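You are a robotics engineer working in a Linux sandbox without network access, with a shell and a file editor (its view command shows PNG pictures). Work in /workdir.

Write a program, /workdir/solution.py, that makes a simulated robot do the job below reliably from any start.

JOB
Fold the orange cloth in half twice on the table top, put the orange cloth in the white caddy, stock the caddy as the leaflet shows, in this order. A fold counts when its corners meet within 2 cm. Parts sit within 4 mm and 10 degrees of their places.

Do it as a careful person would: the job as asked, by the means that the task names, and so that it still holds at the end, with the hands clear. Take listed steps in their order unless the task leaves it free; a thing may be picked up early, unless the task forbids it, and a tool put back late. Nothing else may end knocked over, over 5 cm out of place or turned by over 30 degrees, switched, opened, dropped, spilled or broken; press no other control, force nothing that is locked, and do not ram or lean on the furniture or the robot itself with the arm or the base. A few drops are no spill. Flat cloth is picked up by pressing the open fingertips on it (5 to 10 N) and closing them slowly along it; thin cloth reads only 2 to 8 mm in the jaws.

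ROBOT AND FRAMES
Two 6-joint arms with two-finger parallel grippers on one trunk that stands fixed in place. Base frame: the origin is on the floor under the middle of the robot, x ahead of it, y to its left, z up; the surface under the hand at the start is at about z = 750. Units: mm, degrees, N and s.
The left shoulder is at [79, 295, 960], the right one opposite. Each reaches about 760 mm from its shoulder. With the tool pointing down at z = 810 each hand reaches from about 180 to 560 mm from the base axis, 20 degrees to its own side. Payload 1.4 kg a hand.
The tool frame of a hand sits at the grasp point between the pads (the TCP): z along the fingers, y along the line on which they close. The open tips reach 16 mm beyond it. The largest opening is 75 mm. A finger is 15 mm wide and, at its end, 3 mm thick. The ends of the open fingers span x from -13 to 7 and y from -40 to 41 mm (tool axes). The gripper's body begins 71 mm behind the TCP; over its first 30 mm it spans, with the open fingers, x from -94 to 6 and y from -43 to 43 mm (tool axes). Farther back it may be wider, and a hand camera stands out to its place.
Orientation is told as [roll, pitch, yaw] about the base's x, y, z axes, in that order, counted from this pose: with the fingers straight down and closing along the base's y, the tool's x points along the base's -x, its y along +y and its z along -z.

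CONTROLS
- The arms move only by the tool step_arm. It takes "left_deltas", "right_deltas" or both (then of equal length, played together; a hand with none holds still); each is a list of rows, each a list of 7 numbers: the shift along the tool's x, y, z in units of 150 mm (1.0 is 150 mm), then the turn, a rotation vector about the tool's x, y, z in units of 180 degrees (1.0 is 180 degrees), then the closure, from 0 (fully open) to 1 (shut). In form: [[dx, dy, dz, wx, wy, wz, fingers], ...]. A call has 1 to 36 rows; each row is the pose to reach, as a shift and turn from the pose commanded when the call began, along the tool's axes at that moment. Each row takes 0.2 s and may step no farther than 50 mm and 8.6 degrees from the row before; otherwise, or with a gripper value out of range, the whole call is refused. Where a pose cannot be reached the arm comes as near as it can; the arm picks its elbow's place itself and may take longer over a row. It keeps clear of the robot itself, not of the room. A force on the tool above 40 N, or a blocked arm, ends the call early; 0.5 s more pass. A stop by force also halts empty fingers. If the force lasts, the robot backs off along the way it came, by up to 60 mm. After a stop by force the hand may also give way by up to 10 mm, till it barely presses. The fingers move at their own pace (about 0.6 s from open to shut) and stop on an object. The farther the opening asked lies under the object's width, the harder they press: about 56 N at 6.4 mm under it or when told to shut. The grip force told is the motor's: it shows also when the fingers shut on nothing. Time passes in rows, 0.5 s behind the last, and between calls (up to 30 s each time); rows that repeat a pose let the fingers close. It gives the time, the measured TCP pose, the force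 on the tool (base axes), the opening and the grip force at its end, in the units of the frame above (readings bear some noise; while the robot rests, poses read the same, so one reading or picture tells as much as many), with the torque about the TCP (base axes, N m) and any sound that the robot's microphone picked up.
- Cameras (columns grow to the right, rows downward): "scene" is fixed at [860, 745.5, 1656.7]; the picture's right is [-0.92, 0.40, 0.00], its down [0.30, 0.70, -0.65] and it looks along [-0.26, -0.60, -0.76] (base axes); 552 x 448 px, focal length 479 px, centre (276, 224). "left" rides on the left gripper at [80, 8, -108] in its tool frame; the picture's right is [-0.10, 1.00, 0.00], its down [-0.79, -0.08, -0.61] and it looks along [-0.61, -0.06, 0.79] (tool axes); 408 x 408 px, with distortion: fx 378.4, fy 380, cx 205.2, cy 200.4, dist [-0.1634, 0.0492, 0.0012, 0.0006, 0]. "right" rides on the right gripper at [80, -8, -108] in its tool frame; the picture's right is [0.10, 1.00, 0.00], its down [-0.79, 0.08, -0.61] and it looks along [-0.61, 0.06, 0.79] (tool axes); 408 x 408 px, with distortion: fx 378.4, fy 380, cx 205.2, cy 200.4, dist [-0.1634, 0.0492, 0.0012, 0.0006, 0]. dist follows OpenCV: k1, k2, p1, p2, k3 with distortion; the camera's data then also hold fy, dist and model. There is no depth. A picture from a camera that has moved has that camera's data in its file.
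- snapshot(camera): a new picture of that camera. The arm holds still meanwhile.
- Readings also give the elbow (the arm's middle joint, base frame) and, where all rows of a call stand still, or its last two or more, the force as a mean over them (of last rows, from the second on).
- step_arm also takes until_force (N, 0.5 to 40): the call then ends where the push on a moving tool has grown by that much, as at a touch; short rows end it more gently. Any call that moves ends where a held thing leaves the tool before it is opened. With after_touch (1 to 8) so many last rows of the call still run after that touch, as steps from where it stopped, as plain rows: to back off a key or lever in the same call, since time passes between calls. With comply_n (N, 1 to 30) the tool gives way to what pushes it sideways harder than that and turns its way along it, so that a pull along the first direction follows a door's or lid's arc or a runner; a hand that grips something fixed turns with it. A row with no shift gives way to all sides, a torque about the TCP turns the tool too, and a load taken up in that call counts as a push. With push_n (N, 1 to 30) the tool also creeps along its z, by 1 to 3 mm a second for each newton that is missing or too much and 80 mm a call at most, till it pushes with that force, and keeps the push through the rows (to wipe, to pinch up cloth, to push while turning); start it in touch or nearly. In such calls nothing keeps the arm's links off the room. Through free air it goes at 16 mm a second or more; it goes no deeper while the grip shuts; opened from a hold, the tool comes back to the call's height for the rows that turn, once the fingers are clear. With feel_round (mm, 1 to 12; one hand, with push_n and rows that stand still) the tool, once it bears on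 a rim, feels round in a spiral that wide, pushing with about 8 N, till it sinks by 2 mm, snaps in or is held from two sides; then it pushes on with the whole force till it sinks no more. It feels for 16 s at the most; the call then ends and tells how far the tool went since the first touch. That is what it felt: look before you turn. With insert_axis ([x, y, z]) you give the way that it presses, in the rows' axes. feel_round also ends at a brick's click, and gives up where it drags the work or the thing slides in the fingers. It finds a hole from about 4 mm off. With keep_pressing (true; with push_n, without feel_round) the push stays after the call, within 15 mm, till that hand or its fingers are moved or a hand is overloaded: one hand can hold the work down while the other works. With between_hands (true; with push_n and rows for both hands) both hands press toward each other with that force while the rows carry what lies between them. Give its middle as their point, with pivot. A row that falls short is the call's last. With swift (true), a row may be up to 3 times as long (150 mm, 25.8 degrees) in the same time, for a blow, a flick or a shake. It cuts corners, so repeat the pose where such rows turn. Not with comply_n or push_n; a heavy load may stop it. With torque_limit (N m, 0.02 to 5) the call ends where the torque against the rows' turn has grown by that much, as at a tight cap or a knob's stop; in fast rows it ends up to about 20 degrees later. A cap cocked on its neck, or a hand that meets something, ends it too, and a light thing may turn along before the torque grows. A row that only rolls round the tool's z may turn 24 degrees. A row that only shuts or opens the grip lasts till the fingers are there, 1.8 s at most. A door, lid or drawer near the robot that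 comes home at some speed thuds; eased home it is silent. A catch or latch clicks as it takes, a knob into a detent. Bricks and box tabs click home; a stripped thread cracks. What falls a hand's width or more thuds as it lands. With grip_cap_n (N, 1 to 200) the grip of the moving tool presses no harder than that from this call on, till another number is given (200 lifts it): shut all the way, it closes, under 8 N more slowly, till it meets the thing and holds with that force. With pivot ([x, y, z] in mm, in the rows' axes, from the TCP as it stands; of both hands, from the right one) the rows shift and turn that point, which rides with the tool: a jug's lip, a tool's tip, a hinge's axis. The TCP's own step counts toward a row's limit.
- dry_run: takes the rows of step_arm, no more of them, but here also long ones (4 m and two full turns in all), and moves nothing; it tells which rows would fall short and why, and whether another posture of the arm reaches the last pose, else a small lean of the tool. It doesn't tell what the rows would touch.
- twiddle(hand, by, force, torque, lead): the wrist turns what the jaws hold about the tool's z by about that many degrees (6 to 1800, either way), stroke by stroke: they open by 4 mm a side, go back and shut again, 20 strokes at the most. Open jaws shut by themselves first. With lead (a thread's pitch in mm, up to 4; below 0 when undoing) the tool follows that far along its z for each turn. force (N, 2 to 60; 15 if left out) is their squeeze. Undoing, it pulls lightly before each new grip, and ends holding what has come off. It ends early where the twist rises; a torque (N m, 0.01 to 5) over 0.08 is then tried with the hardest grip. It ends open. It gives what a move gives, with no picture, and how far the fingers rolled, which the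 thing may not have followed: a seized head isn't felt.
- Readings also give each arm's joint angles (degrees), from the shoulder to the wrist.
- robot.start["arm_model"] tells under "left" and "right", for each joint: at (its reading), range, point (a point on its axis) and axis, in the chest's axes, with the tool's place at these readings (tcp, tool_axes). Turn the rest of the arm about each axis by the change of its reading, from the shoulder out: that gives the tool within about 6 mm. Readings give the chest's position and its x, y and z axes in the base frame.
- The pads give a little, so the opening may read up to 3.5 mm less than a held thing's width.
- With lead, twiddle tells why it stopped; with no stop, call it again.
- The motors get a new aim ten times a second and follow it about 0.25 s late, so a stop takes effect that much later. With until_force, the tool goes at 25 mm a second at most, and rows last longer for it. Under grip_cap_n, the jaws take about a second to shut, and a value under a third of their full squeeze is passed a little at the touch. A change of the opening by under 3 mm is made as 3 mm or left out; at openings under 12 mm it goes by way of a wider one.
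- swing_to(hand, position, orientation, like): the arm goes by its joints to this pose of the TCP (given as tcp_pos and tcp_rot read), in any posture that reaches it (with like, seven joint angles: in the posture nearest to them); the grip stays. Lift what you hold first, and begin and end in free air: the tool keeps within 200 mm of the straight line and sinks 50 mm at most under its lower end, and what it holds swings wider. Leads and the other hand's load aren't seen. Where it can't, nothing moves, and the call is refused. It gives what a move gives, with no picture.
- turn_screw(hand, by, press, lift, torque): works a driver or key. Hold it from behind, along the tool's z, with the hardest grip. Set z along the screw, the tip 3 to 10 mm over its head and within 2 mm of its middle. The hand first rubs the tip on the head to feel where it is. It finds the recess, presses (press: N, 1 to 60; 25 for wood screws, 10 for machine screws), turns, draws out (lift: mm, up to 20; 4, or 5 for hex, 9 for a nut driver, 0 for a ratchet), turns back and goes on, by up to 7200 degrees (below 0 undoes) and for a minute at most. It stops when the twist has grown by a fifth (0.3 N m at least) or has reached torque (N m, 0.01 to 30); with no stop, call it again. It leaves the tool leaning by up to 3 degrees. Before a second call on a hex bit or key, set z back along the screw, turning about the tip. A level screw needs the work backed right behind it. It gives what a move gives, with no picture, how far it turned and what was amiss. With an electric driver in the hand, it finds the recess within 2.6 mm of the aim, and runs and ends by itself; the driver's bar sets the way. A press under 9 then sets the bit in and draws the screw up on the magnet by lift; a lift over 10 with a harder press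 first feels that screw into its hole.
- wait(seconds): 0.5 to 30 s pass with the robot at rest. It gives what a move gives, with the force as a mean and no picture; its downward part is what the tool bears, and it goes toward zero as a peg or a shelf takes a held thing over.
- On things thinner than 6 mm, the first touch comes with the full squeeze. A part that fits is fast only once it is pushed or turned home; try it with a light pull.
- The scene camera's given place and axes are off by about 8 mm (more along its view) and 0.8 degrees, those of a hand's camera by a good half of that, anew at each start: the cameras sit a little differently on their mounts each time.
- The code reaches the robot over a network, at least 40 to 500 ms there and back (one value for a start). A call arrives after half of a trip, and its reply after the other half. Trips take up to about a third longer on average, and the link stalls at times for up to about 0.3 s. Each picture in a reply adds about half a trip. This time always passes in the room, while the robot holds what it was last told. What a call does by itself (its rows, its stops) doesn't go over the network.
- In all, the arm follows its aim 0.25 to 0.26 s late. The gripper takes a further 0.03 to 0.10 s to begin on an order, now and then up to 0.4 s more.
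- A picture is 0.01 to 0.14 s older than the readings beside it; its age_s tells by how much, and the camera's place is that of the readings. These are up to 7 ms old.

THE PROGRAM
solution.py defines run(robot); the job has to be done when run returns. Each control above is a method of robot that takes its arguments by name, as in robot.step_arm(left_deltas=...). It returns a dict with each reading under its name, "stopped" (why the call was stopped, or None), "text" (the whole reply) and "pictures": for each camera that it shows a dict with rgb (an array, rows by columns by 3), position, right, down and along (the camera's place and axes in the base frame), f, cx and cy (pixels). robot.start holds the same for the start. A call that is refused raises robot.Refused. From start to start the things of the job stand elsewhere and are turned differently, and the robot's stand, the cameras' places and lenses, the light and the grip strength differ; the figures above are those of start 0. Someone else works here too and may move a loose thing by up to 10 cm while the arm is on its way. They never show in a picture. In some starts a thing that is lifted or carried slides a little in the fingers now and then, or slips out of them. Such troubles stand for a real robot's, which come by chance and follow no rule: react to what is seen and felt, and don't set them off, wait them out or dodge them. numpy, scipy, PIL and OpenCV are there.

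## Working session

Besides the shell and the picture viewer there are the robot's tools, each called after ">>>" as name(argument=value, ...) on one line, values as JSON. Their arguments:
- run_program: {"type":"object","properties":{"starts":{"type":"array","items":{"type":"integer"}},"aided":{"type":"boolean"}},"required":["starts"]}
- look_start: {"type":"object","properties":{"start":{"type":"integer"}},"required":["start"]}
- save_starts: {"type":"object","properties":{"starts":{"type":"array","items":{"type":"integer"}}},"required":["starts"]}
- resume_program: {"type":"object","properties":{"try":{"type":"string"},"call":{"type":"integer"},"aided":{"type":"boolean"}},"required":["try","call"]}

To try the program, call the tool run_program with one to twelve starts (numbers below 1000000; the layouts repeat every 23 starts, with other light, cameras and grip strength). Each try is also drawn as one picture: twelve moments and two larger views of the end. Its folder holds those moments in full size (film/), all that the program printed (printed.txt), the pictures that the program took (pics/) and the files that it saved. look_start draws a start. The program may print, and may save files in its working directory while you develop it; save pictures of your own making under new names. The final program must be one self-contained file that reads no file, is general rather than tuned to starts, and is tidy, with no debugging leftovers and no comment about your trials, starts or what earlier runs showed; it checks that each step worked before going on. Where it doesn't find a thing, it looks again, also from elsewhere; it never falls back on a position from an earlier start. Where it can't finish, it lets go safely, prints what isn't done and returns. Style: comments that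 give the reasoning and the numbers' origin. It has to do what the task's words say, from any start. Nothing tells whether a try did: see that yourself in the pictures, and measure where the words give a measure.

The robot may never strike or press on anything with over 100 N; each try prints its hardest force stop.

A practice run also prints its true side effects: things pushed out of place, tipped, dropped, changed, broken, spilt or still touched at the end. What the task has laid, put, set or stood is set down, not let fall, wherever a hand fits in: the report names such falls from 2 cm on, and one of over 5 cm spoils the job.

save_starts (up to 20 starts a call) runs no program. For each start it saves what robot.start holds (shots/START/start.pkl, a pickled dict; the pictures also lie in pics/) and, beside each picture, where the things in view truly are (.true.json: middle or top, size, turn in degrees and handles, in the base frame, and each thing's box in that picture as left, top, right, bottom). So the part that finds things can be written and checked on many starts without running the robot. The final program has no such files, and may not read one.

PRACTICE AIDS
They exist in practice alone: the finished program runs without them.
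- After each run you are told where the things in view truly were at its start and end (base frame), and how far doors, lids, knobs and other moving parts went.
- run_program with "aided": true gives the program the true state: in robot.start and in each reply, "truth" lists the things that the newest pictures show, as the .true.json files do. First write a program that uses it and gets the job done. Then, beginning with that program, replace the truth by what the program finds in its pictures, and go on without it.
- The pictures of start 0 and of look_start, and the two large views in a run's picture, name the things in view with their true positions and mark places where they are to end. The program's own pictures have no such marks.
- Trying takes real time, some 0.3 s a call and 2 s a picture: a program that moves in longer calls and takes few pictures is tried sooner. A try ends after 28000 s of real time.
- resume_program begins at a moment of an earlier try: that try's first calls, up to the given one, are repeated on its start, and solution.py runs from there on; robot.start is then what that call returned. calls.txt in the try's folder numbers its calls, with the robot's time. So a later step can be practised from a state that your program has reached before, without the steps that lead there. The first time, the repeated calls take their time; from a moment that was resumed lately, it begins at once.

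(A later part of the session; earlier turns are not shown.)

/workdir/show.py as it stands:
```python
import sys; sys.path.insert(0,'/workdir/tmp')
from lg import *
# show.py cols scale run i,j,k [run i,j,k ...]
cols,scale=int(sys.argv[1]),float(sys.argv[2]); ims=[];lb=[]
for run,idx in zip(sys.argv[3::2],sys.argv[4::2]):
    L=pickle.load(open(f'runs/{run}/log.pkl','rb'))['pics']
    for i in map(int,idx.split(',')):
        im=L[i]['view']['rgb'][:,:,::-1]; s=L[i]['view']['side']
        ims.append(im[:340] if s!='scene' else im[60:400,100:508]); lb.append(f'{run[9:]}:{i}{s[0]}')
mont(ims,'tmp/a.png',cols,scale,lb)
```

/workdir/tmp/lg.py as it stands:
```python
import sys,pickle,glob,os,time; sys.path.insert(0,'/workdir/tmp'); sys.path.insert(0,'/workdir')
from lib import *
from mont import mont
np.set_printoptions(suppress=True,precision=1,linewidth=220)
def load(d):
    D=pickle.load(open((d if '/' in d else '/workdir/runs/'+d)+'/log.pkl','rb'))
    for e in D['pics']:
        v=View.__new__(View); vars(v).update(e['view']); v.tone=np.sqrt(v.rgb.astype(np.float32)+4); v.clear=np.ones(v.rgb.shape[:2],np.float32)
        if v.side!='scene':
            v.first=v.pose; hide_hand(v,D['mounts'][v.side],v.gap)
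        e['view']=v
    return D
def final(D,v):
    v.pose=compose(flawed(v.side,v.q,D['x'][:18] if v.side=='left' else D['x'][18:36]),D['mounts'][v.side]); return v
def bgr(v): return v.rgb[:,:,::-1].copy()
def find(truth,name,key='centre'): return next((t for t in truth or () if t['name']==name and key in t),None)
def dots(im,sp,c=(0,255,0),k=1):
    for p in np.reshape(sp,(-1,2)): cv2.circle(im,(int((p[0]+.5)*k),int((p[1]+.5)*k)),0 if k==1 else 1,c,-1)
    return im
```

```bash
cd /workdir; grep -a "@@\|STATE\|## \(scoop\|plan_turn\|measure\|drag\)\|stop" runs/065_start2596/log.txt | awk '$1>130 && $1<420' | cut -c1-210 | head -50; grep -a -B0 "stop" runs/06[45]_*/log.txt | grep -av "File\|Trouble\|raise" | cut -c6-230 | head -40
```

```text
 134.7 c70 ## measure [144.1 -15.8 390.9 -15. ] T 143,-15,-3 389,-15,1 383,232,3 149,225,3 0.1s
 156.0 c79 ## scoop True [('l', -1, array([35.,  0.,  1.]), 2.6, array([159.8,   0.3,   8.9]), array([-21.6, -18. ])), ('r', 1, array([ 25., -40.,   1.]), 3.3, array([366.2,  -3. ,  10.5]), array([ 24.7, -12.2]
 156.0 c80 STATE scooped 22 T 148,-10,24 384,-7,23 386,225,3 145,217,3
 173.1 c89 STATE laid [(([167.4,  32.6,  13. ]), ([-21.6, -18. ]), ([27. ,  0.8,  1. ])), (([357.4,  43.4,  15.5]), ([ 24.7, -12.2]), ([ 27.5, -40.3,   1. ]))] 25 T 155,24,29 377,40,28 390,25,11 148,22,3
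 176.7 c91 STATE free 26 T 152,10,9 389,25,13 392,24,8 147,22,3
 184.8 c94 ## measure [147.3  16.1 390.   29.6] T 152,10,9 389,25,13 392,24,8 147,22,3 0.1s
 184.8 c94 @@ F1 1 [13, 3]
 187.1 c96 ## measure [148.3  11.6 390.8  26.8] T 152,10,9 389,25,13 392,24,8 147,22,3 0.1s
 207.4 c106 ## drag [183.2  38.9 352.4  57.2] [178.4  18.8 348.5  16. ] 0.3s
 216.4 c109 ## measure [136.9  -5.9 383.4 -16.3] T 142,-7,9 380,-21,11 383,-21,5 139,4,3 0.1s
 216.4 c109 ## plan_turn 22.0 38.4 1 left [ 30. -40.  -1.] [70. 42.  1.] 2.1s
 238.0 c116 ## scoop False [('l', 1, array([ 30., -40.,  -1.]), 74.9, array([361.5,  -2.5,  34.3]), None)]
 238.0 c117 STATE scooped 33 T 139,-3,9 374,-35,19 378,-31,10 137,7,3
 242.3 c119 ## measure [136.1  -3.9 369.6 -34.6] T 139,-3,9 376,-34,-7 378,-31,-18 137,8,3 0.1s
 261.0 c128 ## drag [174.4  16.3 340.6  15.6] [177.3  18.8 342.2  29.3] 0.3s
 273.0 c133 ## measure [136.5   1.9 375.5 -23.5] T 140,-4,9 380,-25,5 382,-27,-1 137,7,3 0.2s
 293.4 c144 ## drag [175.   23.  343.4  15.8] [178.   18.8 346.3  18.9] 0.3s
 302.8 c147 ## measure [139.2  -7.6 382.8 -22.6] T 143,-8,9 384,-22,9 385,-26,3 140,3,3 0.1s
 302.8 c147 ## plan_turn 22.0 39.0 1 left [ 30. -40.  -1.] [70. 42.  1.] 2.2s
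 313.5 c152   go l 10 [358.    8.3  13.2] e [-4.2  2.6 -0.2] [0.4 1.4 0.2] F [-0.5 -0.9 -0.1] gap 38.9 stopped in row 10 (left hand): the held thing left the tool; the commanded pose is now the measured one 
 316.9 c153 ## scoop False [('l', 1, array([ 30., -40.,  -1.]), 74.9, array([360. ,  -1.2,  33. ]), None)]
 316.9 c154 STATE scooped 44 T 140,-7,9 379,-32,11 378,-30,-18 138,4,3
 320.8 c156 ## measure [137.   -5.2 373.2 -32.2] T 140,-7,9 379,-33,-4 378,-29,-20 138,4,3 0.1s
 344.0 c170 ## drag [175.3  15.8 342.8  15.7] [177.7  19.  344.1  27.4] 0.3s
 353.0 c173 ## measure [137.9  -4.5 384.3 -20.2] T 142,-6,9 384,-18,14 383,-23,9 139,5,3 0.1s
 353.0 c173 ## plan_turn 22.0 38.5 1 left [ 30. -40.  -1.] [70. 42.  1.] 2.2s
 363.7 c178   go l 10 [359.4   8.6  14.3] e [-3.8  2.8  0.8] [0.4 1.3 0.2] F [-1.5 -0.3 -0.7] gap 36.0 stopped in row 10 (left hand): the held thing left the tool; the commanded pose is now the measured one 
 367.1 c179 ## scoop False [('l', 1, array([ 30., -40.,  -1.]), 74.9, array([361.4,  -2. ,  34.3]), None)]
 367.1 c180 STATE scooped 51 T 140,-5,9 381,-30,5 379,-30,-7 138,6,3
 371.0 c182 ## measure [137.3  -3.2 379.  -27.9] T 140,-5,9 381,-30,5 379,-30,-7 138,6,3 0.1s
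 394.8 c195 ## drag [176.1  17.9 346.8  15.8] [178.4  18.8 348.5  23.5] 0.3s
 404.0 c198 ## measure [138.4  -3.7 388.5 -16.6] T 142,-6,9 386,-12,15 382,-18,11 139,5,3 0.1s
 404.0 c198 ## plan_turn 22.0 39.0 1 left [ 30. -40.  -1.] [70. 42.  1.] 2.0s
064_start2557/log.txt: 377.8 c172   go l 5 [186.3   2.4  26.2] e [-1.7 -1.6  1.2] [ 0.4 -0.4 -0.6] F [ 1.7 -0.7 -2.1] gap 10.4 stopped in row 5 (left hand): the held thing left the tool; the commanded pose is now the measured

064_start2559/log.txt:  82.2 c39   go r 23 [618.7  86.9 173.8] e [ -1.    0.7 101.1] [ 0.3 -0.1 -0.2] F [1.1 0.  1.1] gap 0.0 stopped in row 20 (right hand): the held thing left the tool; the commanded pose is now the measure


064_start2560/log.txt: 305.5 c155   go l 5 [192.1   2.8  25.8] e [-0.2 -0.7  0.8] [ 0.3 -0.   0.2] F [ 0.6 -0.3 -1.2] gap 10.1 stopped in row 5 (left hand): the held thing left the tool; the commanded pose is now the measured

065_start2583/log.txt:  64.8 c29   go r 11 [667.2 189.7  81.3] e [0.9 1.9 1.4] [ 0.1 -0.4  0. ] F [1.1 0.9 1.2] gap 0.9 stopped in row 11 (right hand): the held thing left the tool; the commanded pose is now the measured one 


065_start2583/log.txt: 467.0 c204   go l 5 [190.2   0.9  24.6] e [-3.9 -1.6 -0.3] [-0.5  0.6 -0.4] F [ 0.8 -1.5 -1.8] gap 9.7 stopped in row 5 (left hand): the held thing left the tool; the commanded pose is now the measured 

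065_start2583/log.txt: 720.5 c331   go l 13 [465.8 144.6 146.6] e [-46.3 -52.8  31.6] [ 1.9  2.7 17.4] F [-0.6 -0.3 -1.2] gap 0.0 stopped in row 8 (left hand): the held thing left the tool; the commanded pose is now the measu


065_start2585/log.txt: 298.8 c127   go l 5 [183.6  -0.6  21.7] e [-3.9  0.4 -3.2] [ 0.4  0.6 -0.2] F [ 0.9 -0.6 -1.8] gap 11.6 stopped in row 5 (left hand): the held thing left the tool; the commanded pose is now the measured

065_start2585/log.txt: 407.6 c177   go r 16 [555.1 228.8 197.8] e [ -95.9 -140.4   82.4] [  0.8  -1.  -40. ] F [-2.5 -1.3 -1. ] gap 0.0 stopped in row 8 (right hand): the held thing left the tool; the commanded pose is now th


065_start2591/log.txt: 261.3 c122   go l 5 [195.2   1.7  24.7] e [-1.4 -0.3 -0.2] [ 0.4  0.1 -0.3] F [ 1.3 -0.9 -1.4] gap 10.5 stopped in row 5 (left hand): the held thing left the tool; the commanded pose is now the measured

065_start2596/log.txt: 313.5 c152   go l 10 [358.    8.3  13.2] e [-4.2  2.6 -0.2] [0.4 1.4 0.2] F [-0.5 -0.9 -0.1] gap 38.9 stopped in row 10 (left hand): the held thing left the tool; the commanded pose is now the measured 

065_start2596/log.txt: 363.7 c178   go l 10 [359.4   8.6  14.3] e [-3.8  2.8  0.8] [0.4 1.3 0.2] F [-1.5 -0.3 -0.7] gap 36.0 stopped in row 10 (left hand): the held thing left the tool; the commanded pose is now the measured 

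065_start2596/log.txt: 623.7 c336   go l 9 [212.1  -3.7  27.3] e [-21.2  -3.2   5.4] [ 2.6 -2.2 -1.2] F [-0.9 -1.4  2.3] gap 74.9 stopped in row 3 (left hand): the force on the tool passed its limit at 47 N (the readings are 
065_start2596/log.txt: 625.5 c337   go l 14 [205.6   7.6  41.7] e [12.8  3.5  1.5] [ 4.7  0.1 -0.5] F [-0.6 -0.6  1.9] gap 61.1 stopped in row 7 (left hand): the force on the tool passed its limit at 54 N (the readings are fr

065_start2596/log.txt: 635.3 c344   go l 6 [214.5   0.5  35.1] e [ 5.3 -2.9 23.1] [ 3.4 -2.9 -0.8] F [-3.  -2.1  3.6] gap 74.9 stopped in row 6 (left hand): the force on the tool passed its limit at 49 N (the readings are fro
065_start2596/log.txt: 637.3 c345   go l 15 [209.5   9.4  43.9] e [14.6  2.1  3.8] [ 4.3  0.2 -0.2] F [-2.5 -3.7  4.3] gap 61.1 stopped in row 8 (left hand): the force on the tool passed its limit at 49 N (the readings are fr

065_start2596/log.txt: 649.3 c352   go l 6 [216.4   1.1  38.3] e [ 5.8 -4.1 26. ] [ 4.7 -3.  -1.1] F [-2.  -2.5  5.1] gap 74.6 stopped in row 6 (left hand): the force on the tool passed its limit at 47 N (the readings are fro
065_start2596/log.txt: 651.2 c353   go l 15 [210.2   9.5  43.1] e [14.7  2.3  3.1] [ 3.9  0.3 -0.1] F [-3.2 -5.2  6.4] gap 60.7 stopped in row 7 (left hand): the force on the tool passed its limit at 47 N (the readings are fr

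065_start2596/log.txt: 688.7 c375   go l 6 [235.2  -5.3  24.5] e [-0.2  0.5 13.4] [ 0.7  0.1 -0.5] F [-1.  -0.5  1.5] gap 74.9 stopped in row 6 (left hand): the force on the tool passed its limit at 40 N (the readings are fro
065_start2596/log.txt: 690.9 c376   go l 13 [234.6  10.7  42.5] e [15.7  1.1  2.5] [ 4.   0.7 -1.4] F [-2.6 -2.9  4.2] gap 70.0 stopped in row 6 (left hand): the force on the tool passed its limit at 48 N (the readings are fr

065_start2596/log.txt: 704.8 c383   go l 9 [236.4  -1.9  30.4] e [-19.2  -1.8   8.8] [ 3.3  2.  -2.1] F [-1.7 -2.   3.7] gap 74.9 stopped in row 5 (left hand): the force on the tool passed its limit at 46 N (the readings are 
065_start2596/log.txt: 706.8 c384   go l 14 [231.7  11.1  48.5] e [15.9  3.   7.9] [ 5.8 -0.8 -1.2] F [-2.  -2.2  5.7] gap 61.7 stopped in row 7 (left hand): the force on the tool passed its limit at 46 N (the readings are fr
```

```bash
cd /workdir; awk '$1>216 && $1<243' runs/065_start2596/log.txt | grep -av "^ *File\|^    \| route \|vantage\|choose" | cut -c1-200; awk '$1>404 && $1<640' runs/065_start2596/log.txt | grep -a "@@\|STATE\|## \(scoop\|plan_turn\|measure\|drag\)\|stop" | cut -c1-200
```

```text
 216.4 c108   go l 12 [315.8 -16.6 173.7] e [-1.   0.3 -0. ] [0.1 0.  0.3] F [ 0.3 -0.3 -0.9] gap 74.9  
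 216.4 c109 PIC 31 left measure
 216.4 c109 see_edge True 0.01s
 216.4 c109 corner (-1,) [136.9  -5.9]
 216.4 c109 corner (1,) [383.4 -16.3]
 216.4 c109 ## measure [136.9  -5.9 383.4 -16.3] T 142,-7,9 380,-21,11 383,-21,5 139,4,3 0.1s
 216.4 c109 ## plan_turn 22.0 38.4 1 left [ 30. -40.  -1.] [70. 42.  1.] 2.1s
 222.9 c110   go l 19 [360.5  -4.3  75.4] e [-2.5  0.9 -3.3] [-0.1  0.4  0.7] F [1.3 0.4 0.4] gap 74.9  
 222.9 c111 PIC 32 left scoop
 222.9 c111 see_edge False 0.00s
 222.9 c111 corner (-1,) None
 222.9 c111 corner (1,) [385.7 -17.3]
 225.0 c112   go l 7 [366.3  -0.2  -0.6] e [ 1.3 -2.4 -1.8] [-0.3 -0.  -0.3] F [-0.2  0.7  1.1] gap 74.9  
 227.7 c113   go l 10 [361.    8.4  13.8] e [-4.1  2.6  0.4] [0.4 1.2 0.3] F [-1.6 -0.7 -0.9] gap 36.0  
 228.9 c114   go l 3 [359.1  -4.5  14.3] e [-3.8  4.5  1.3] [0.7 1.4 0.1] F [ 0.3 -1.2 -1.2] gap 16.8  
 234.6 c115   grip [('l', 0, 8.9)] {'grip_cap_n': 200} 
 238.0 c116   go l 14 [361.5  -2.5  34.3] e [-1.1  2.2  0.4] [ 0.7  0.  -0.2] F [ 0.4 -1.1 -0.6] gap 74.9  
 238.0 c116 ## scoop False [('l', 1, array([ 30., -40.,  -1.]), 74.9, array([361.5,  -2.5,  34.3]), None)]
 238.0 c117 PIC 33 left scoop
 238.0 c117 STATE scooped 33 T 139,-3,9 374,-35,19 378,-31,10 137,7,3
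 242.3 c118   go l 17 [248.9  -3.8 188.6] e [-0.4 -0.7  0.3] [-0.2 -0.  -0.3] F [ 0.1 -0.2 -1.3] gap 74.9  
 242.3 c119 PIC 34 left measure
 242.3 c119 see_edge True 0.01s
 242.3 c119 corner (-1,) [136.1  -3.9]
 242.3 c119 corner (1,) [369.6 -34.6]
 242.3 c119 ## measure [136.1  -3.9 369.6 -34.6] T 139,-3,9 376,-34,-7 378,-31,-18 137,8,3 0.1s
 421.9 c204 ## scoop True [('l', 1, array([ 30., -40.,  -1.]), 7.6, array([365.4,  -2.5,  14.5]), array([24.3, -9.1]))]
 421.9 c205 STATE scooped 57 T 140,-3,9 376,-22,46 377,-12,21 138,7,3
 441.1 c212 STATE laid [(([150.5,  13.6,  32.5]), ([24.3, -9.1]), ([60.8, 41.6,  0.9]))] 59 T 139,-3,9 139,-23,48 137,6,43 138,7,3
 445.0 c214 STATE free 60 T 139,-3,6 136,-27,0 142,-26,9 138,7,3
 449.9 c216 ## measure [133.6 -28.1 254.3  -4.1] T 139,-3,6 136,-27,0 142,-26,9 138,7,3 0.1s
 449.9 c216 @@ F2 0 [10, 6, 24, 33, 23, 34]
 454.9 c220 ## measure [135.9 -29.6 257.2  -9.3] T 139,-3,6 136,-27,0 142,-26,9 138,7,3 0.1s
 467.9 c230 ## drag [190.7  15.5] [196.5  22.2] 0.3s
 470.8 c232 ## measure [143.7 -26.3 263.5   1.5] T 144,0,6 141,-25,-1 148,-23,9 142,10,3 0.1s
 484.4 c239 ## scoop False [('l', -1, array([40.,  0.,  1.]), 74.9, array([181.1,  -4.5,  40.6]), None)]
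 484.4 c240 STATE scooped 67 T 144,-13,8 145,-38,11 153,-40,24 144,-8,2
 487.4 c242 ## measure [149.3 -36.4 266.4   1.5] T 144,-13,6 145,-30,-7 154,-37,4 144,-8,1 0.1s
 497.4 c249 ## drag [197.6  14.4] [207.9  22.5] 0.3s
 500.0 c251 ## measure [150.5 -33.5 267.8   3.5] T 154,-10,7 155,-28,-5 165,-33,7 153,-5,2 0.1s
 514.5 c263 ## drag [199.8  14.6] [209.2  20. ] 0.3s
 517.1 c265 ## measure [160.8 -27.  277.2  12.8] T 163,-4,8 165,-22,-3 175,-27,8 162,1,3 0.1s
 525.6 c269 ## scoop False [('l', -1, array([40.,  0.,  1.]), 74.9, array([199.7,  -4.1,  41.1]), None)]
 525.6 c270 STATE scooped 74 T 162,-2,7 162,-18,-4 174,-24,5 161,3,3
 528.8 c272 ## measure [156.3 -25.  275.1   6.9] T 162,-2,7 162,-18,-4 174,-24,5 161,3,3 0.1s
 537.0 c277 ## scoop False [('l', -1, array([40.,  0.,  1.]), 74.6, array([198.3,  -4.2,  39.3]), None)]
 537.0 c278 STATE scooped 78 T 157,4,7 156,-12,-5 169,-19,4 157,8,3
 540.4 c280 ## measure [150.2 -21.4 269.4   8.7] T 157,4,7 156,-12,-5 169,-19,4 157,8,3 0.1s
 551.3 c288 ## drag [203.   20.8] [209.8  16. ] 0.2s
 554.0 c290 ## measure [158.9 -29.7 279.1  -3.8] T 162,-3,8 161,-20,-5 174,-27,5 162,1,3 0.1s
 566.3 c299 ## drag [212.1  15.3] [219.   20.2] 0.3s
 569.8 c301 ## measure [165.7 -27.8 284.5   4.4] T 169,-1,8 170,-18,-5 183,-25,4 170,2,3 0.1s
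 577.1 c305 ## scoop False [('l', -1, array([40., 10.,  1.]), 74.9, array([208.3,  -2.5,   8.3]), None)]
 577.1 c306 STATE scooped 85 T 163,6,8 162,-11,-5 177,-19,4 165,8,3
 580.0 c308 ## measure [157.1 -20.9 276.9   7. ] T 163,6,8 162,-11,-5 177,-19,4 165,8,3 0.1s
 589.5 c314 ## drag [210.6  20.5] [217.  16.] 0.3s
 592.5 c316 ## measure [164.2 -27.8 283.9   0.7] T 167,0,8 167,-17,-5 182,-26,4 169,3,3 0.1s
 599.8 c320 ## scoop False [('l', -1, array([40., 10.,  1.]), 74.6, array([204.7,  -0.3,   7.8]), None)]
 599.8 c321 STATE scooped 90 T 166,2,8 165,-15,-5 181,-23,3 168,4,3
 602.8 c323 ## measure [157.7 -19.9 277.8   6.8] T 166,2,8 165,-16,-5 184,-22,3 168,4,3 0.1s
 612.3 c329 ## drag [211.6  21.2] [217.7  16. ] 0.2s
 615.3 c331 ## measure [165.  -20.6 286.2   0.2] T 169,-3,8 169,-20,-5 187,-26,3 171,0,3 0.1s
 623.7 c336   go l 9 [212.1  -3.7  27.3] e [-21.2  -3.2   5.4] [ 2.6 -2.2 -1.2] F [-0.9 -1.4  2.3] gap 74.9 stopped in row 3 (left hand): the force on the tool passed its limit at 47 N (the readings a
 625.5 c337   go l 14 [205.6   7.6  41.7] e [12.8  3.5  1.5] [ 4.7  0.1 -0.5] F [-0.6 -0.6  1.9] gap 61.1 stopped in row 7 (left hand): the force on the tool passed its limit at 54 N (the readings are
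 625.5 c337 ## scoop False [('l', -1, array([ 40., -50.,  -1.]), 61.1, array([205.6,   7.6,  41.7]), None)]
 625.5 c338 STATE scooped 96 T 169,-3,9 170,-17,7 185,-16,20 171,1,3
 629.2 c340 ## measure [168.1 -27.1 287.6   2. ] T 172,-4,8 173,-22,-4 191,-27,4 174,-1,3 0.1s
 635.3 c344   go l 6 [214.5   0.5  35.1] e [ 5.3 -2.9 23.1] [ 3.4 -2.9 -0.8] F [-3.  -2.1  3.6] gap 74.9 stopped in row 6 (left hand): the force on the tool passed its limit at 49 N (the readings are 
 637.3 c345   go l 15 [209.5   9.4  43.9] e [14.6  2.1  3.8] [ 4.3  0.2 -0.2] F [-2.5 -3.7  4.3] gap 61.1 stopped in row 8 (left hand): the force on the tool passed its limit at 49 N (the readings are
 637.3 c345 ## scoop False [('l', -1, array([ 40., -50.,  -1.]), 61.1, array([209.5,   9.4,  43.9]), None)]
 637.3 c346 STATE scooped 100 T 171,-3,9 177,-21,3 187,-16,23 173,0,3
```

```bash
cd /workdir; python show.py 4 0.8 065_start2596 30,31,32,33,34,41,42,43
```

```text
(no output)
```

View /workdir/tmp/a.png

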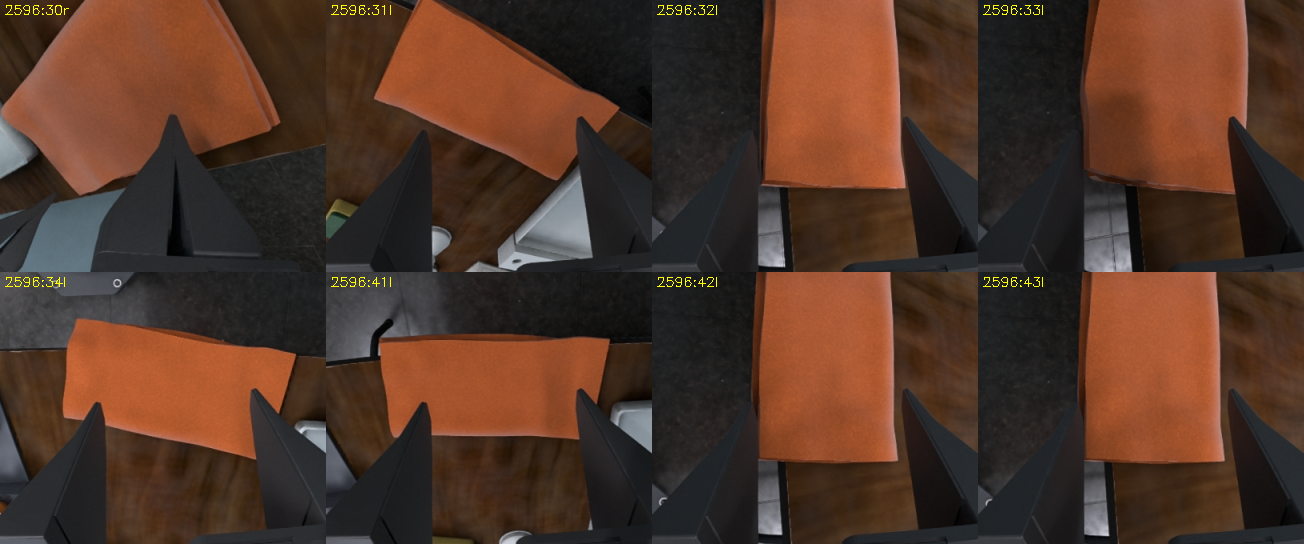

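```bash
cd /workdir; cat tmp/f4.py | head -40; python tmp/f4.py 065; python tmp/f4.py 064;  for r in runs/06[45]_*; do echo -n "$r: "; grep -a "## scoop" $r/log.txt | sed 's/array//g; s/ \+/ /g; s/.*## scoop//' | awk '{printf "%s;", $0}' | sed "s/, (\[[^]]*\]), \(None\|(\[[^]]*\])\))/)/g" | cut -c1-330; echo; done
```

```text
import sys,re,glob,numpy as np
np.set_printoptions(suppress=True,linewidth=220,precision=0)
def T(l): return np.array([[float(x) for x in c.split(',')] for c in l.split(' T ')[-1].split()[:4]])
def V(l): return [np.array(x.replace(',',' ').split(),float) for x in re.findall(r'\[([^\[\]()]*)\]',l)]
for fold in (0,1):
  print('fold',fold+1); A=[]
  for d in sorted(sum([glob.glob(f'/workdir/runs/{r}_start*') for r in sys.argv[1:]],[])):
    L=[l.replace('array','') for l in open(d+'/log.txt')]
    fr=[i for i,l in enumerate(L) if 'STATE free' in l]; la=[i for i,l in enumerate(L) if 'STATE laid' in l]
    if len(fr)<=fold: continue
    a,f=la[fold],fr[fold]; sk=max(i for i in range(a) if '## seek' in L[i]); rb=max(i for i in range(sk) if '## rim_below' in L[i])
    sc=max(i for i in range(a) if 'STATE scooped' in L[i]); me=max(i for i in range(sc) if '## measure' in L[i])
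    seen=dict(zip(map(int,re.findall(r'(-?1): ',L[sk])),V(L[sk]))); v=V(L[a]); K,P,Q=T(L[rb]),T(L[a]),T(L[f])
    if fold==0:
      out=[]
      for k,(side,top,bot) in enumerate(((-1,0,3),(1,1,2))):
        tip,hook=v[3*k],v[3*k+1]; e=seen.get(side,np.full(2,np.nan))-K[bot,:2]
        row=np.r_[e,(P-K)[bot,:2],P[top]-tip,hook,(Q-P)[top,:2],(Q[top]-Q[bot])[:2]]; out.append(row)
        print(d[-4:],side,'seen-true',row[:2],'lying moved',row[2:4],'held-tip',row[4:7],'hook',hook,'fell',row[9:11],'off',row[11:],'lying',K[bot,:2],'jaws',v[3*k+2])
      A.append(out)
    else:
      side=-next(iter(seen)) if seen else 1; o=[3,0,1,2] if side==1 else [2,1,0,3]; tip,hook=v[:2]; m=np.array((side,1)); M=T(L[me])
      row=np.r_[(seen.get(-side,np.full(2,np.nan))-K[o[0],:2])*m,(P-K)[o[0],:2]*m,(P[o[3]]-tip)[:2]*m,(P[o[2]]-tip)[:2]*m,hook*m,(Q-P)[o[3],:2]*m,(Q[o[3]]-Q[o[0]])[:2]*m,(M[o[2]]-M[o[3]])[:2]*m]
      print(d[-4:],side,'seen-true',row[:2],'lying moved',row[2:4],'outer-tip',row[4:6],'inner-tip',row[6:8],'hook',row[8:10],'fell',row[10:12],'off',row[12:14],'pre',row[14:],'jaws',v[2]); A.append(row)
  print(np.nanmean(A,0)); print(np.nanstd(A,0))
fold 1
2583 -1 seen-true [ 1. -1.] lying moved [-1.  1.] held-tip [-20.  -5.  11.] hook [-20. -15.] fell [ -2. -10.] off [2. 6.] lying [136.  17.] jaws [ 27. -10.   1.]
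2583 1 seen-true [ 1. -2.] lying moved [1. 1.] held-tip [18. -2. 11.] hook [ 23. -11.] fell [  0. -11.] off [ 0. 13.] lying [376.   3.] jaws [ 27. -40.   1.]
2585 -1 seen-true [-1.  0.] lying moved [-2.  1.] held-tip [-27.  -5.  13.] hook [-25. -13.] fell [ -5. -13.] off [ 0. -1.] lying [158.   5.] jaws [ 27. -10.   1.]
2585 1 seen-true [ 1. -6.] lying moved [3. 1.] held-tip [10. 15. 21.] hook [ 22. -20.] fell [  0. -48.] off [-2. 11.] lying [397.  16.] jaws [-32. -22.   1.]
2586 -1 seen-true [-1. -0.] lying moved [-5.  6.] held-tip [-22.  -5.  12.] hook [-22. -14.] fell [  0. -11.] off [ 4. -1.] lying [151.  21.] jaws [27. -0.  1.]
2586 1 seen-true [ 4. -3.] lying moved [-5. -1.] held-tip [17. -7. 20.] hook [ 23. -15.] fell [  4. -21.] off [10. 11.] lying [390.  20.] jaws [ 27. -30.   1.]
2590 -1 seen-true [-11.  -1.] lying moved [4. 1.] held-tip [-9. -5. 12.] hook [-20. -18.] fell [  3. -18.] off [ 1. -1.] lying [160.  12.] jaws [26. -1.  1.]
2590 1 seen-true [-8. -3.] lying moved [-2. -2.] held-tip [32. -8. 20.] hook [ 25. -14.] fell [  5. -14.] off [ 2. -1.] lying [400.  17.] jaws [ 27. -30.   1.]
2591 -1 seen-true [-7. -0.] lying moved [-3.  8.] held-tip [-16.  -5.  12.] hook [-21. -16.] fell [  0. -15.] off [ 3. -1.] lying [156.  17.] jaws [27.  0.  1.]
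2591 1 seen-true [ -7. -21.] lying moved [-2.  0.] held-tip [30. -4. 13.] hook [ 26. -12.] fell [  3. -17.] off [ -1. -10.] lying [396.  24.] jaws [ 27. -31.   1.]
2596 -1 seen-true [ -7. -10.] lying moved [-2.  4.] held-tip [-12.  -9.  16.] hook [-22. -18.] fell [ -3. -14.] off [  5. -12.] lying [150.  18.] jaws [27.  1.  1.]
2596 1 seen-true [-7. -2.] lying moved [-1.  2.] held-tip [20. -3. 12.] hook [ 25. -12.] fell [ 12. -15.] off [-3.  1.] lying [391.  23.] jaws [ 28. -40.   1.]
2597 -1 seen-true [-3. -0.] lying moved [-2.  2.] held-tip [-17. -10.  16.] hook [-25. -12.] fell [ -2. -11.] off [ 7. -7.] lying [169.   8.] jaws [26.  0.  1.]
2597 1 seen-true [-1. -6.] lying moved [0. 0.] held-tip [20. -6. 22.] hook [ 26. -17.] fell [ 13. -13.] off [3. 3.] lying [407.  31.] jaws [ 27. -40.   1.]
[[ -4.  -2.  -2.   3. -17.  -6.  13. -22. -15.  -1. -13.   3.  -2.]
 [ -2.  -6.  -1.   0.  21.  -2.  17.  24. -14.   5. -20.   1.   4.]]
[[ 4.  3.  3.  3.  5.  2.  2.  2.  2.  2.  3.  2.  5.]
 [ 5.  6.  2.  1.  7.  7.  4.  1.  3.  5. 12.  4.  8.]]
fold 2
2583 1 seen-true [6. 0.] lying moved [0. 0.] outer-tip [-48.  -6.] inner-tip [-41.  -2.] hook [ 41. -18.] fell [5. 0.] off [ 2. 12.] pre [-2. 12.] jaws [68. 18.  1.]
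2585 1 seen-true [1. 0.] lying moved [-2. -4.] outer-tip [-32. -16.] inner-tip [-22. -19.] hook [ 22. -20.] fell [ 3. -2.] off [-7.  7.] pre [-1.  9.] jaws [70. 18.  1.]
2586 1 seen-true [3. 1.] lying moved [-2. -3.] outer-tip [-16.  -9.] inner-tip [-16.  -6.] hook [ 22. -15.] fell [ 3. -2.] off [13.  6.] pre [ 8. 12.] jaws [69. 14.  1.]
2590 1 seen-true [-9. -2.] lying moved [ 0. -4.] outer-tip [-15. -15.] inner-tip [ -7. -27.] hook [ 22. -18.] fell [-3.  1.] off [-2.  2.] pre [ 2. -1.] jaws [70. 16.  1.]
2591 1 seen-true [-6. -1.] lying moved [-2. -4.] outer-tip [-19.  -3.] inner-tip [-10. -25.] hook [ 22. -16.] fell [ 2. -3.] off [ 3. 11.] pre [ -1. -10.] jaws [70. 19.  1.]
2596 1 seen-true [ -2. -10.] lying moved [0. 0.] outer-tip [-14.  -8.] inner-tip [-12. -37.] hook [24. -9.] fell [  5. -32.] off [  4. -33.] pre [4. 6.] jaws [61. 42.  1.]
2597 1 seen-true [ 0. -4.] lying moved [0. 0.] outer-tip [-20. -13.] inner-tip [-18. -20.] hook [ 26. -18.] fell [-6. -7.] off [-9.  8.] pre [5. 4.] jaws [56. 43.  1.]
[ -1.  -2.  -1.  -2. -23. -10. -18. -19.  26. -16.   1.  -6.   1.   2.   2.   5.]
[ 5.  4.  1.  2. 11.  5. 11. 11.  6.  3.  4. 11.  7. 15.  3.  7.]
fold 1
2555 -1 seen-true [-1. -1.] lying moved [0. 0.] held-tip [-18.  -7.  14.] hook [-21. -15.] fell [  0. -11.] off [4. 2.] lying [154.  19.] jaws [26.  0.  1.]
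2555 1 seen-true [-0. -3.] lying moved [-2.  1.] held-tip [ 21. -12.  13.] hook [ 24. -18.] fell [  5. -13.] off [3. 9.] lying [394.  21.] jaws [ 42. -29.   1.]
2557 -1 seen-true [-8. -1.] lying moved [-1. -1.] held-tip [-12.  -3.  13.] hook [-24. -10.] fell [ -4. -11.] off [4. 0.] lying [147.   6.] jaws [22. 11.  1.]
2557 1 seen-true [-4.  2.] lying moved [0. 0.] held-tip [25. -4. 10.] hook [ 22. -11.] fell [ 5. -6.] off [5. 9.] lying [386.  -5.] jaws [ 32. -11.   1.]
2559 -1 seen-true [-1.  6.] lying moved [4. 3.] held-tip [-15.  -5.   9.] hook [-19. -12.] fell [ -2. -11.] off [-1.  4.] lying [155.  -1.] jaws [26. 30. -1.]
2559 1 seen-true [5. 4.] lying moved [-2.  2.] held-tip [13. -9. 13.] hook [ 23. -15.] fell [ 4. -9.] off [1. 8.] lying [395.   9.] jaws [ 26. -10.   1.]
2560 -1 seen-true [ 2. -1.] lying moved [-2.  3.] held-tip [-23.  -6.  15.] hook [-21. -16.] fell [ -1. -13.] off [ 1. -1.] lying [143.  16.] jaws [ 26. -10.   1.]
2560 1 seen-true [ 1. -4.] lying moved [-4. -2.] held-tip [14. -8. 14.] hook [ 20. -17.] fell [  5. -15.] off [1. 4.] lying [384.  14.] jaws [ 28. -40.   1.]
2565 -1 seen-true [-5. -1.] lying moved [0. 0.] held-tip [-16.  -6.  15.] hook [-22. -17.] fell [ -3. -10.] off [-5. 17.] lying [146.  14.] jaws [26. -0.  1.]
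2565 1 seen-true [-6. -3.] lying moved [-1. -1.] held-tip [28.  0.  6.] hook [ 24. -10.] fell [  0. -11.] off [-9.  2.] lying [387.   0.] jaws [ 27. -30.   1.]
2566 -1 seen-true [-2.  0.] lying moved [-3.  3.] held-tip [-17.  -6.  12.] hook [-22. -12.] fell [  1. -14.] off [ 4. -4.] lying [180.  -3.] jaws [27. -0.  1.]
2566 1 seen-true [ 2. -3.] lying moved [0. 1.] held-tip [ 11. -11.  30.] hook [ 25. -16.] fell [ 20. -20.] off [-1.  0.] lying [415.  38.] jaws [ 27. -40.   1.]
2569 -1 seen-true [-0. -9.] lying moved [0. 0.] held-tip [-20. -10.  13.] hook [-20. -19.] fell [-1. -8.] off [-1. -2.] lying [149.  14.] jaws [39.  2.  1.]
2569 1 seen-true [-0. -1.] lying moved [0. 1.] held-tip [19. -5. 17.] hook [ 24. -16.] fell [ 10. -16.] off [-2. -3.] lying [390.  15.] jaws [ 18. -21.   1.]
2574 -1 seen-true [ 1. -0.] lying moved [-1.  1.] held-tip [-17.  -7.  17.] hook [-23. -14.] fell [ -4. -12.] off [4. 1.] lying [158.  12.] jaws [26. -0.  1.]
2574 1 seen-true [ 2. -4.] lying moved [0. 2.] held-tip [16. -5. 15.] hook [ 27. -17.] fell [ 11. -11.] off [-4.  3.] lying [398.  31.] jaws [ 27. -41.   1.]
[[ -2.  -1.  -0.   1. -17.  -6.  13. -22. -14.  -2. -11.   1.   2.]
 [ -0.  -2.  -1.   0.  19.  -7.  15.  24. -15.   8. -13.  -1.   4.]]
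[[3. 4. 2. 2. 3. 2. 2. 2. 3. 2. 2. 3. 6.]
 [3. 3. 1. 1. 6. 4. 7. 2. 3. 6. 4. 4. 4.]]
fold 2
2555 1 seen-true [ 2. -1.] lying moved [-1. -1.] outer-tip [-21.  -9.] inner-tip [-18. -11.] hook [ 20. -14.] fell [ 5. -7.] off [ 8. -5.] pre [2. 9.] jaws [70. 17.  1.]
2557 1 seen-true [-2. -0.] lying moved [-1. -2.] outer-tip [-32.  -4.] inner-tip [-29.  -8.] hook [ 38. -18.] fell [ 3. -8.] off [6. 3.] pre [ 5. 10.] jaws [70. 28.  1.]
2559 1 seen-true [0. 3.] lying moved [ 4. -8.] outer-tip [-28. -10.] inner-tip [-22. -13.] hook [ 23. -19.] fell [0. 0.] off [-7.  1.] pre [1. 8.] jaws [49. 15.  1.]
2560 1 seen-true [6. 2.] lying moved [-1. -3.] outer-tip [-30.  -8.] inner-tip [-24. -13.] hook [ 21. -11.] fell [ 3. -2.] off [3. 0.] pre [0. 2.] jaws [69. 14.  1.]
2565 -1 seen-true [6. 2.] lying moved [ -1. -20.] outer-tip [-25. -12.] inner-tip [-27.  -6.] hook [ 24. -17.] fell [  4. -13.] off [ 9. -4.] pre [ 4. 16.] jaws [ 41. -16.  -1.]
2566 1 seen-true [ 2. -6.] lying moved [-1.  0.] outer-tip [-21. -10.] inner-tip [-16. -21.] hook [ 25. -14.] fell [  8. -10.] off [ 16. -19.] pre [ 1. -1.] jaws [68. 43.  1.]
2569 1 seen-true [ 2. -2.] lying moved [-1. -8.] outer-tip [-46.  -2.] inner-tip [-38. -20.] hook [ 39. -22.] fell [-1. -2.] off [-5. 11.] pre [-2. -2.] jaws [60. 15.  1.]
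2574 1 seen-true [ 4. -2.] lying moved [0. 0.] outer-tip [-25.  -9.] inner-tip [-14. -20.] hook [ 24. -15.] fell [  8. -10.] off [ 12. -15.] pre [-1.  4.] jaws [68. 42.  1.]
[  2.  -1.  -0.  -5. -28.  -8. -24. -14.  27. -16.   4.  -6.   5.  -4.   1.   6.]
[3. 3. 2. 6. 8. 3. 7. 5. 7. 3. 3. 4. 7. 9. 2. 6.]
runs/064_start2555:  False [('l', -1, ([40., 0., 1.]), 57.0), ('r', 1, ([ 40., -30., 1.]), 57.0)]; True [('l', -1, ([40., 0., 1.]), 2.6), ('r', 1, ([ 40., -30., 1.]), 2.6)]; True [('l', 1, ([ 40., -10., -1.]), 5.2)]; True [('l', -1, ([ 50., -20., 1.]), 8.5)];

runs/064_start2557:  True [('l', -1, ([45., 10., 1.]), 2.3), ('r', 1, ([ 25., -10., 1.]), 2.9)]; False [('l', 1, ([ 30., -20., -1.]), 75.1)]; True [('l', 1, ([ 30., -20., -1.]), 4.3)]; True [('l', -1, ([ 50., -10., 1.]), 8.1)];

runs/064_start2559:  True [('l', -1, ([40., 30., -1.]), 2.4), ('r', 1, ([ 40., -10., 1.]), 2.4)]; True [('r', 1, ([ 35., -10., -1.]), 6.0)]; True [('l', -1, ([45., 0., -1.]), 11.7)];

runs/064_start2560:  True [('l', -1, ([ 40., -10., 1.]), 2.3), ('r', 1, ([ 40., -40., 1.]), 3.4)]; True [('l', 1, ([ 40., -10., -1.]), 5.0)]; True [('l', -1, ([ 50., -30., 1.]), 8.6)];

runs/064_start2565:  True [('l', -1, ([40., 0., 1.]), 2.4), ('r', 1, ([ 40., -30., 1.]), 2.5)]; True [('l', -1, ([45., 10., 1.]), 4.2)]; True [('l', 1, ([ 45., -10., 1.]), 8.5)];

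runs/064_start2566:  True [('l', -1, ([40., 0., 1.]), 2.6), ('r', 1, ([ 30., -40., 1.]), 2.6)]; True [('l', 1, ([ 30., -40., -1.]), 4.6)]; True [('l', -1, ([40., 10., 1.]), 8.2)];

runs/064_start2569:  True [('l', -1, ([35., 0., 1.]), 3.2), ('r', 1, ([ 25., -20., 1.]), 3.5)]; True [('l', 1, ([ 30., -10., -1.]), 4.5)]; True [('l', -1, ([ 50., -10., 1.]), 8.6)];

runs/064_start2574:  True [('l', -1, ([35., 0., 1.]), 2.5), ('r', 1, ([ 25., -40., 1.]), 3.4)]; True [('l', 1, ([ 30., -40., -1.]), 4.4)]; True [('l', -1, ([40., 0., 1.]), 8.5)];

runs/065_start2583:  True [('l', -1, ([ 40., -10., 1.]), 2.3), ('r', 1, ([ 40., -40., 1.]), 2.5)]; False [('l', 1, ([ 45., -10., -1.]), 62.5)]; True [('l', 1, ([ 40., -10., -1.]), 5.6)]; True [('l', -1, ([ 50., -30., 1.]), 8.5)];

runs/065_start2585:  True [('l', -1, ([ 40., -10., 1.]), 2.6), ('r', 1, ([ 40., -40., 1.]), 2.6)]; True [('l', 1, ([ 40., -10., -1.]), 4.6)]; True [('l', -1, ([ 50., -30., 1.]), 8.9)];

runs/065_start2586:  False [('l', -1, ([40., 0., 1.]), 56.8), ('r', 1, ([ 40., -30., 1.]), 56.4)]; True [('l', -1, ([40., 0., 1.]), 2.4), ('r', 1, ([ 40., -30., 1.]), 3.0)]; True [('l', 1, ([ 35., -10., -1.]), 5.6)]; True [('l', -1, ([ 50., -20., 1.]), 8.8)];

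runs/065_start2587: 
runs/065_start2590:  True [('l', -1, ([40., 0., 1.]), 2.2), ('r', 1, ([ 40., -30., 1.]), 2.8)]; True [('l', 1, ([ 35., -10., -1.]), 6.0)]; True [('l', -1, ([ 50., -20., 1.]), 8.4)];

runs/065_start2591:  True [('l', -1, ([40., 0., 1.]), 2.4), ('r', 1, ([ 40., -30., 1.]), 2.7)]; True [('l', 1, ([ 40., -10., -1.]), 5.4)]; True [('l', -1, ([ 50., -20., 1.]), 8.7)];

runs/065_start2596:  True [('l', -1, ([35., 0., 1.]), 2.6), ('r', 1, ([ 25., -40., 1.]), 3.3)]; False [('l', 1, ([ 30., -40., -1.]), 74.9)]; False [('l', 1, ([ 30., -40., -1.]), 74.9)]; False [('l', 1, ([ 30., -40., -1.]), 74.9)]; True [('l', 1, ([ 30., -40., -1.]), 7.6)]; False [('l', -1, ([40., 0., 1.]), 74.9)]; False [('l', -1, ([40., 0., 1.]), 

runs/065_start2597:  True [('l', -1, ([35., 0., 1.]), 2.5), ('r', 1, ([ 25., -40., 1.]), 2.9)]; False [('l', 1, ([ 30., -40., -1.]), 74.9)]; True [('l', 1, ([ 30., -40., -1.]), 4.3)]; True [('l', -1, ([ 40., -10., 1.]), 8.6)];
```

```bash
cd /workdir; for s in 2585 2591; do echo == $s; grep -a "## parts" runs/065_start$s/log.txt | sed 's/array//g; s/ \+/ /g'| cut -c1-400;  grep -a "@@\|Trouble\|Cramped\|Crowded\|## \(plan \|take\|lay_out\|set_down\|make_room\|free_spots\|release\)" runs/065_start$s/log.txt | grep -av "raise\|File" | sed 's/array//g; s/ \+/ /g' | cut -c1-200 | awk '{k=$3 $4 $5 $6; if(k!=p) print; p=k}' | head -42; done
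```

```text
== 2585
 49.4 c22 ## parts (([603.4, 90. , 15.5]), ([-0.7, -0.7, 0. ])) (([575.9, 157.5, 0. ]), ([0., 0., 1.])) (([478.1, 75.8, 6. ]), ([0., 0., 1.])) (([459. , 243.9, 0. ]), ([0., 0., 1.])) (([562. , 202.4, 6. ]), ([0., 0., 1.]))
 49.4 c22 @@ found
 49.4 c22 @@ clear
 183.3 c78 @@ F1 1 [1, 11]
 264.5 c110 @@ F2 1 [1, 10, 1, 10, 10, 0]
 318.9 c137 @@ in 1 [11, 2, 6, 16, 7, 13]
 351.9 c153 @@ drawn
 351.9 c153 ## plan spray None 0.2s
 351.9 c153 ## plan spray ('right', -60, ([-0., -7., 57.]), ([658.4, 200.4, 0. ])) 0.6s
 351.9 c153 ## plan spray None 0.4s
 351.9 c153 ## plan spray ('right', -45, ([-1., -6., 47.]), ([668.1, 160.2, 0. ])) 0.5s
 351.9 c153 ## plan spray None 0.1s
<run_path>.Cramped: no hand can take the lying spray
 351.9 c153 ## plan refill bottle ('right', 13, ([-2., 2., 56.]), ([658.4, 200.4, 0. ])) 0.2s
 383.6 c169 ## plan spray None 0.2s
<run_path>.Cramped: no hand can take the lying spray
<run_path>.Trouble: no room can be made around the spray
 383.6 c169 ## plan spray None 0.2s
<run_path>.Cramped: no hand can take the lying spray
<run_path>.Trouble: no room can be made around the spray
 383.6 c169 ## plan spray None 0.2s
<run_path>.Cramped: no hand can take the lying spray
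<run_path>.Trouble: no room can be made around the spray
 383.6 c169 ## plan refill bottle ('right', 0, ([-2., -2., 57.]), ([385.8, 192.8, 4. ])) 0.1s
<run_path>.Trouble: the right hand was stopped on its way: stopped in row 8 (right hand): the held thing left the tool; the commanded pose is now the measured one
 437.4 c190 ## plan refill bottle ('right', 13, ([-2., -2., 56.]), ([385.8, 192.8, 4. ])) 0.1s
 472.3 c210 @@ ref
 472.3 c210 ## plan water bottle ('right', 0, ([-3., 0., 57.]), ([386.1, 141.9, 4. ])) 0.2s
 500.5 c228 @@ wat
 500.5 c228 ## plan funnel ('right', 13, ([-3., 1., 61.]), ([386.4, 86. , 4. ])) 0.2s
 534.4 c246 @@ fun
 534.4 c246 ## plan brush ('right', 13, ([-3., 0., 61.]), ([386.7, 42.1, 4. ])) 0.2s
 567.0 c264 @@ bru
 605.2 c281 @@ back [20. 9. -4.] [12, 2, 6, 16, 7, 14]
== 2591
 42.4 c22 ## parts (([584.3, 178.2, 15.5]), ([-0.7, -0.7, 0. ])) (([432.4, 48.8, 18. ]), ([0.6, 0.8, 0. ])) (([591.9, 93.1, 18. ]), ([-0.6, -0.8, 0. ])) (([476.1, 204.7, 3. ]), ([0., 0., 1.])) (([542.2, 211.5, 6. ]), ([0., 0., 1.]))
 42.4 c22 @@ found
 42.4 c22 ## plan refill bottle ('left', 55, ([-0., -7., 57.]), ([510.5, 100. , 6. ])) 0.3s
 70.5 c37 @@ clear
 164.9 c79 @@ F1 1 [3, 10]
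 245.4 c113 @@ F2 1 [0, 24, 14, 12, 12, 14]
 280.6 c132 @@ in 1 [4, 11, 13, 5, 10, 11]
 310.8 c148 @@ drawn
 310.8 c148 ## plan spray None 0.2s
 310.8 c148 ## plan spray ('right', -60, ([-1., -7., 57.]), ([536.8, 143.6, 6. ])) 0.3s
 310.8 c148 ## plan spray None 0.2s
 310.8 c148 ## plan spray ('right', -55, ([-1., -6., 58.]), ([536.8, 143.6, 6. ])) 0.3s
 310.8 c148 ## plan spray None 0.2s
<run_path>.Cramped: no hand can take the lying spray
<run_path>.Trouble: no room can be made around the spray
 310.8 c148 ## plan spray None 0.2s
 310.8 c148 ## plan spray ('right', -60, ([-1., -7., 57.]), ([536.8, 143.6, 6. ])) 0.2s
 310.8 c148 ## plan spray None 0.2s
 310.8 c148 ## plan spray ('right', -55, ([-1., -6., 58.]), ([536.8, 143.6, 6. ])) 0.3s
 310.8 c148 ## plan spray None 0.2s
<run_path>.Cramped: no hand can take the lying spray
<run_path>.Trouble: no room can be made around the spray
 310.8 c148 ## plan spray None 0.1s
 310.8 c148 ## plan spray ('right', -60, ([-1., -7., 57.]), ([536.8, 143.6, 6. ])) 0.2s
 310.8 c148 ## plan spray None 0.2s
 310.8 c148 ## plan spray ('right', -55, ([-1., -6., 58.]), ([536.8, 143.6, 6. ])) 0.3s
 310.8 c148 ## plan spray None 0.2s
<run_path>.Cramped: no hand can take the lying spray
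<run_path>.Trouble: no room can be made around the spray
 310.8 c148 ## plan spray None 0.1s
 310.8 c148 ## plan spray ('right', -60, ([-1., -7., 57.]), ([536.8, 143.6, 6. ])) 0.2s
 310.8 c148 ## plan spray None 0.2s
 310.8 c148 ## plan spray ('right', -55, ([-1., -6., 58.]), ([536.8, 143.6, 6. ])) 0.3s
 310.8 c148 ## plan spray None 0.2s
<run_path>.Cramped: no hand can take the lying spray
 310.8 c148 ## plan refill bottle ('right', 0, ([-3., 0., 57.]), ([369.2, 191.5, 4. ])) 0.2s
 354.0 c167 @@ ref
 354.0 c167 ## plan water bottle None 0.2s
 448.8 c218 @@ wat
 448.8 c218 ## plan funnel ('right', 13, ([-3., -1., 61.]), ([369.3, 84.7, 4. ])) 0.2s
 478.4 c237 @@ fun
 478.4 c237 ## plan brush ('right', 13, ([-3., 0., 61.]), ([369.3, 40.8, 4. ])) 0.2s
 511.4 c258 @@ bru
```

```bash
cd /workdir; cat fake.py; cat exp/h6.py | head -30
```

```text
# kinematic stand-in for the robot, to catch plain bugs before a run
import pickle,sys,json,os,time,numpy as np
os.makedirs('/workdir/tmp/fk',exist_ok=True); os.chdir('/workdir/tmp/fk')
G={}; exec(compile(open('/workdir/tmp/sol.py').read(),'/workdir/tmp/sol.py','exec'),G)
class R:
    class Refused(Exception): pass
    def __init__(s,n):
        s.start=pickle.load(open(f'/workdir/shots/{n}/start.pkl','rb')); s.start['truth']=json.load(open(f'/workdir/shots/{n}/pics/000_scene.true.json'))['things']
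        s.c={h:(np.array(s.start[h+'_tcp_pos']),G['from_rpy'](s.start[h+'_tcp_rot'])) for h in('left','right')}; s.t=0; s.gap={h:75. for h in s.c}
        s.m={h:G['stated_mount'](s,h) for h in s.c}
    def rep(s):
        r=dict(s.start); r['stopped']=None; r['text']=''; r['time_s']=round(s.t,1); r['pictures']=dict(r['pictures'])
        for h,(p,A) in s.c.items():
            r[h+'_tcp_pos']=p.tolist(); r[h+'_tcp_rot']=G['to_rpy'](A).tolist(); c=G['compose']((p,A),s.m[h]); r[h+'_finger_gap']=max(s.gap[h],3)
            r['pictures'][h]=dict(r['pictures'][h],position=c[0],right=c[1][:,0],down=c[1][:,1],along=c[1][:,2])
        return r
    def step_arm(s,**k):
        for h in s.c:
            if h+'_deltas' in k:
                d=np.array(k[h+'_deltas']); assert len(d)<=36; p,A=s.c[h]; s.c[h]=(p+A@d[-1,:3]*150,A@G['turn'](d[-1,3:6]*180)); s.gap[h]=75*(1-d[-1,6]); assert 0<=d[:,6].min()<=d[:,6].max()<=1
        s.t+=len(d)*.2+.7; return s.rep()
    def swing_to(s,hand,position,orientation): s.c[hand]=(np.array(position),G['from_rpy'](orientation)); s.t+=2.5; return s.rep()
    def snapshot(s,camera): s.t+=.3; return s.rep()
    def wait(s,seconds): s.t+=seconds; return s.rep()
G["Survey"].see_caddy=lambda s,*a:True
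G["Survey"].see_edge=lambda s,*a:True
G['true_mount']=lambda v,m:m
if os.path.exists('/workdir/exp/fakes.py'): exec(open('/workdir/exp/fakes.py').read(),G)
for n in sys.argv[1:]: r=R(int(n)); t=time.process_time(); G['START']=int(n); G['run'](r); print(n,'time',round(r.t),'cpu',round(time.process_time()-t,1))
def cc(s):
    print('X',START,*[f"{p.name[:3]}{'' if p.upright else '_'}{s.room.local(p.pose[0])[:2].round().astype(int)}" for p in s.kit.parts]); raise KeyError
Job.clear_cloth=cc
```

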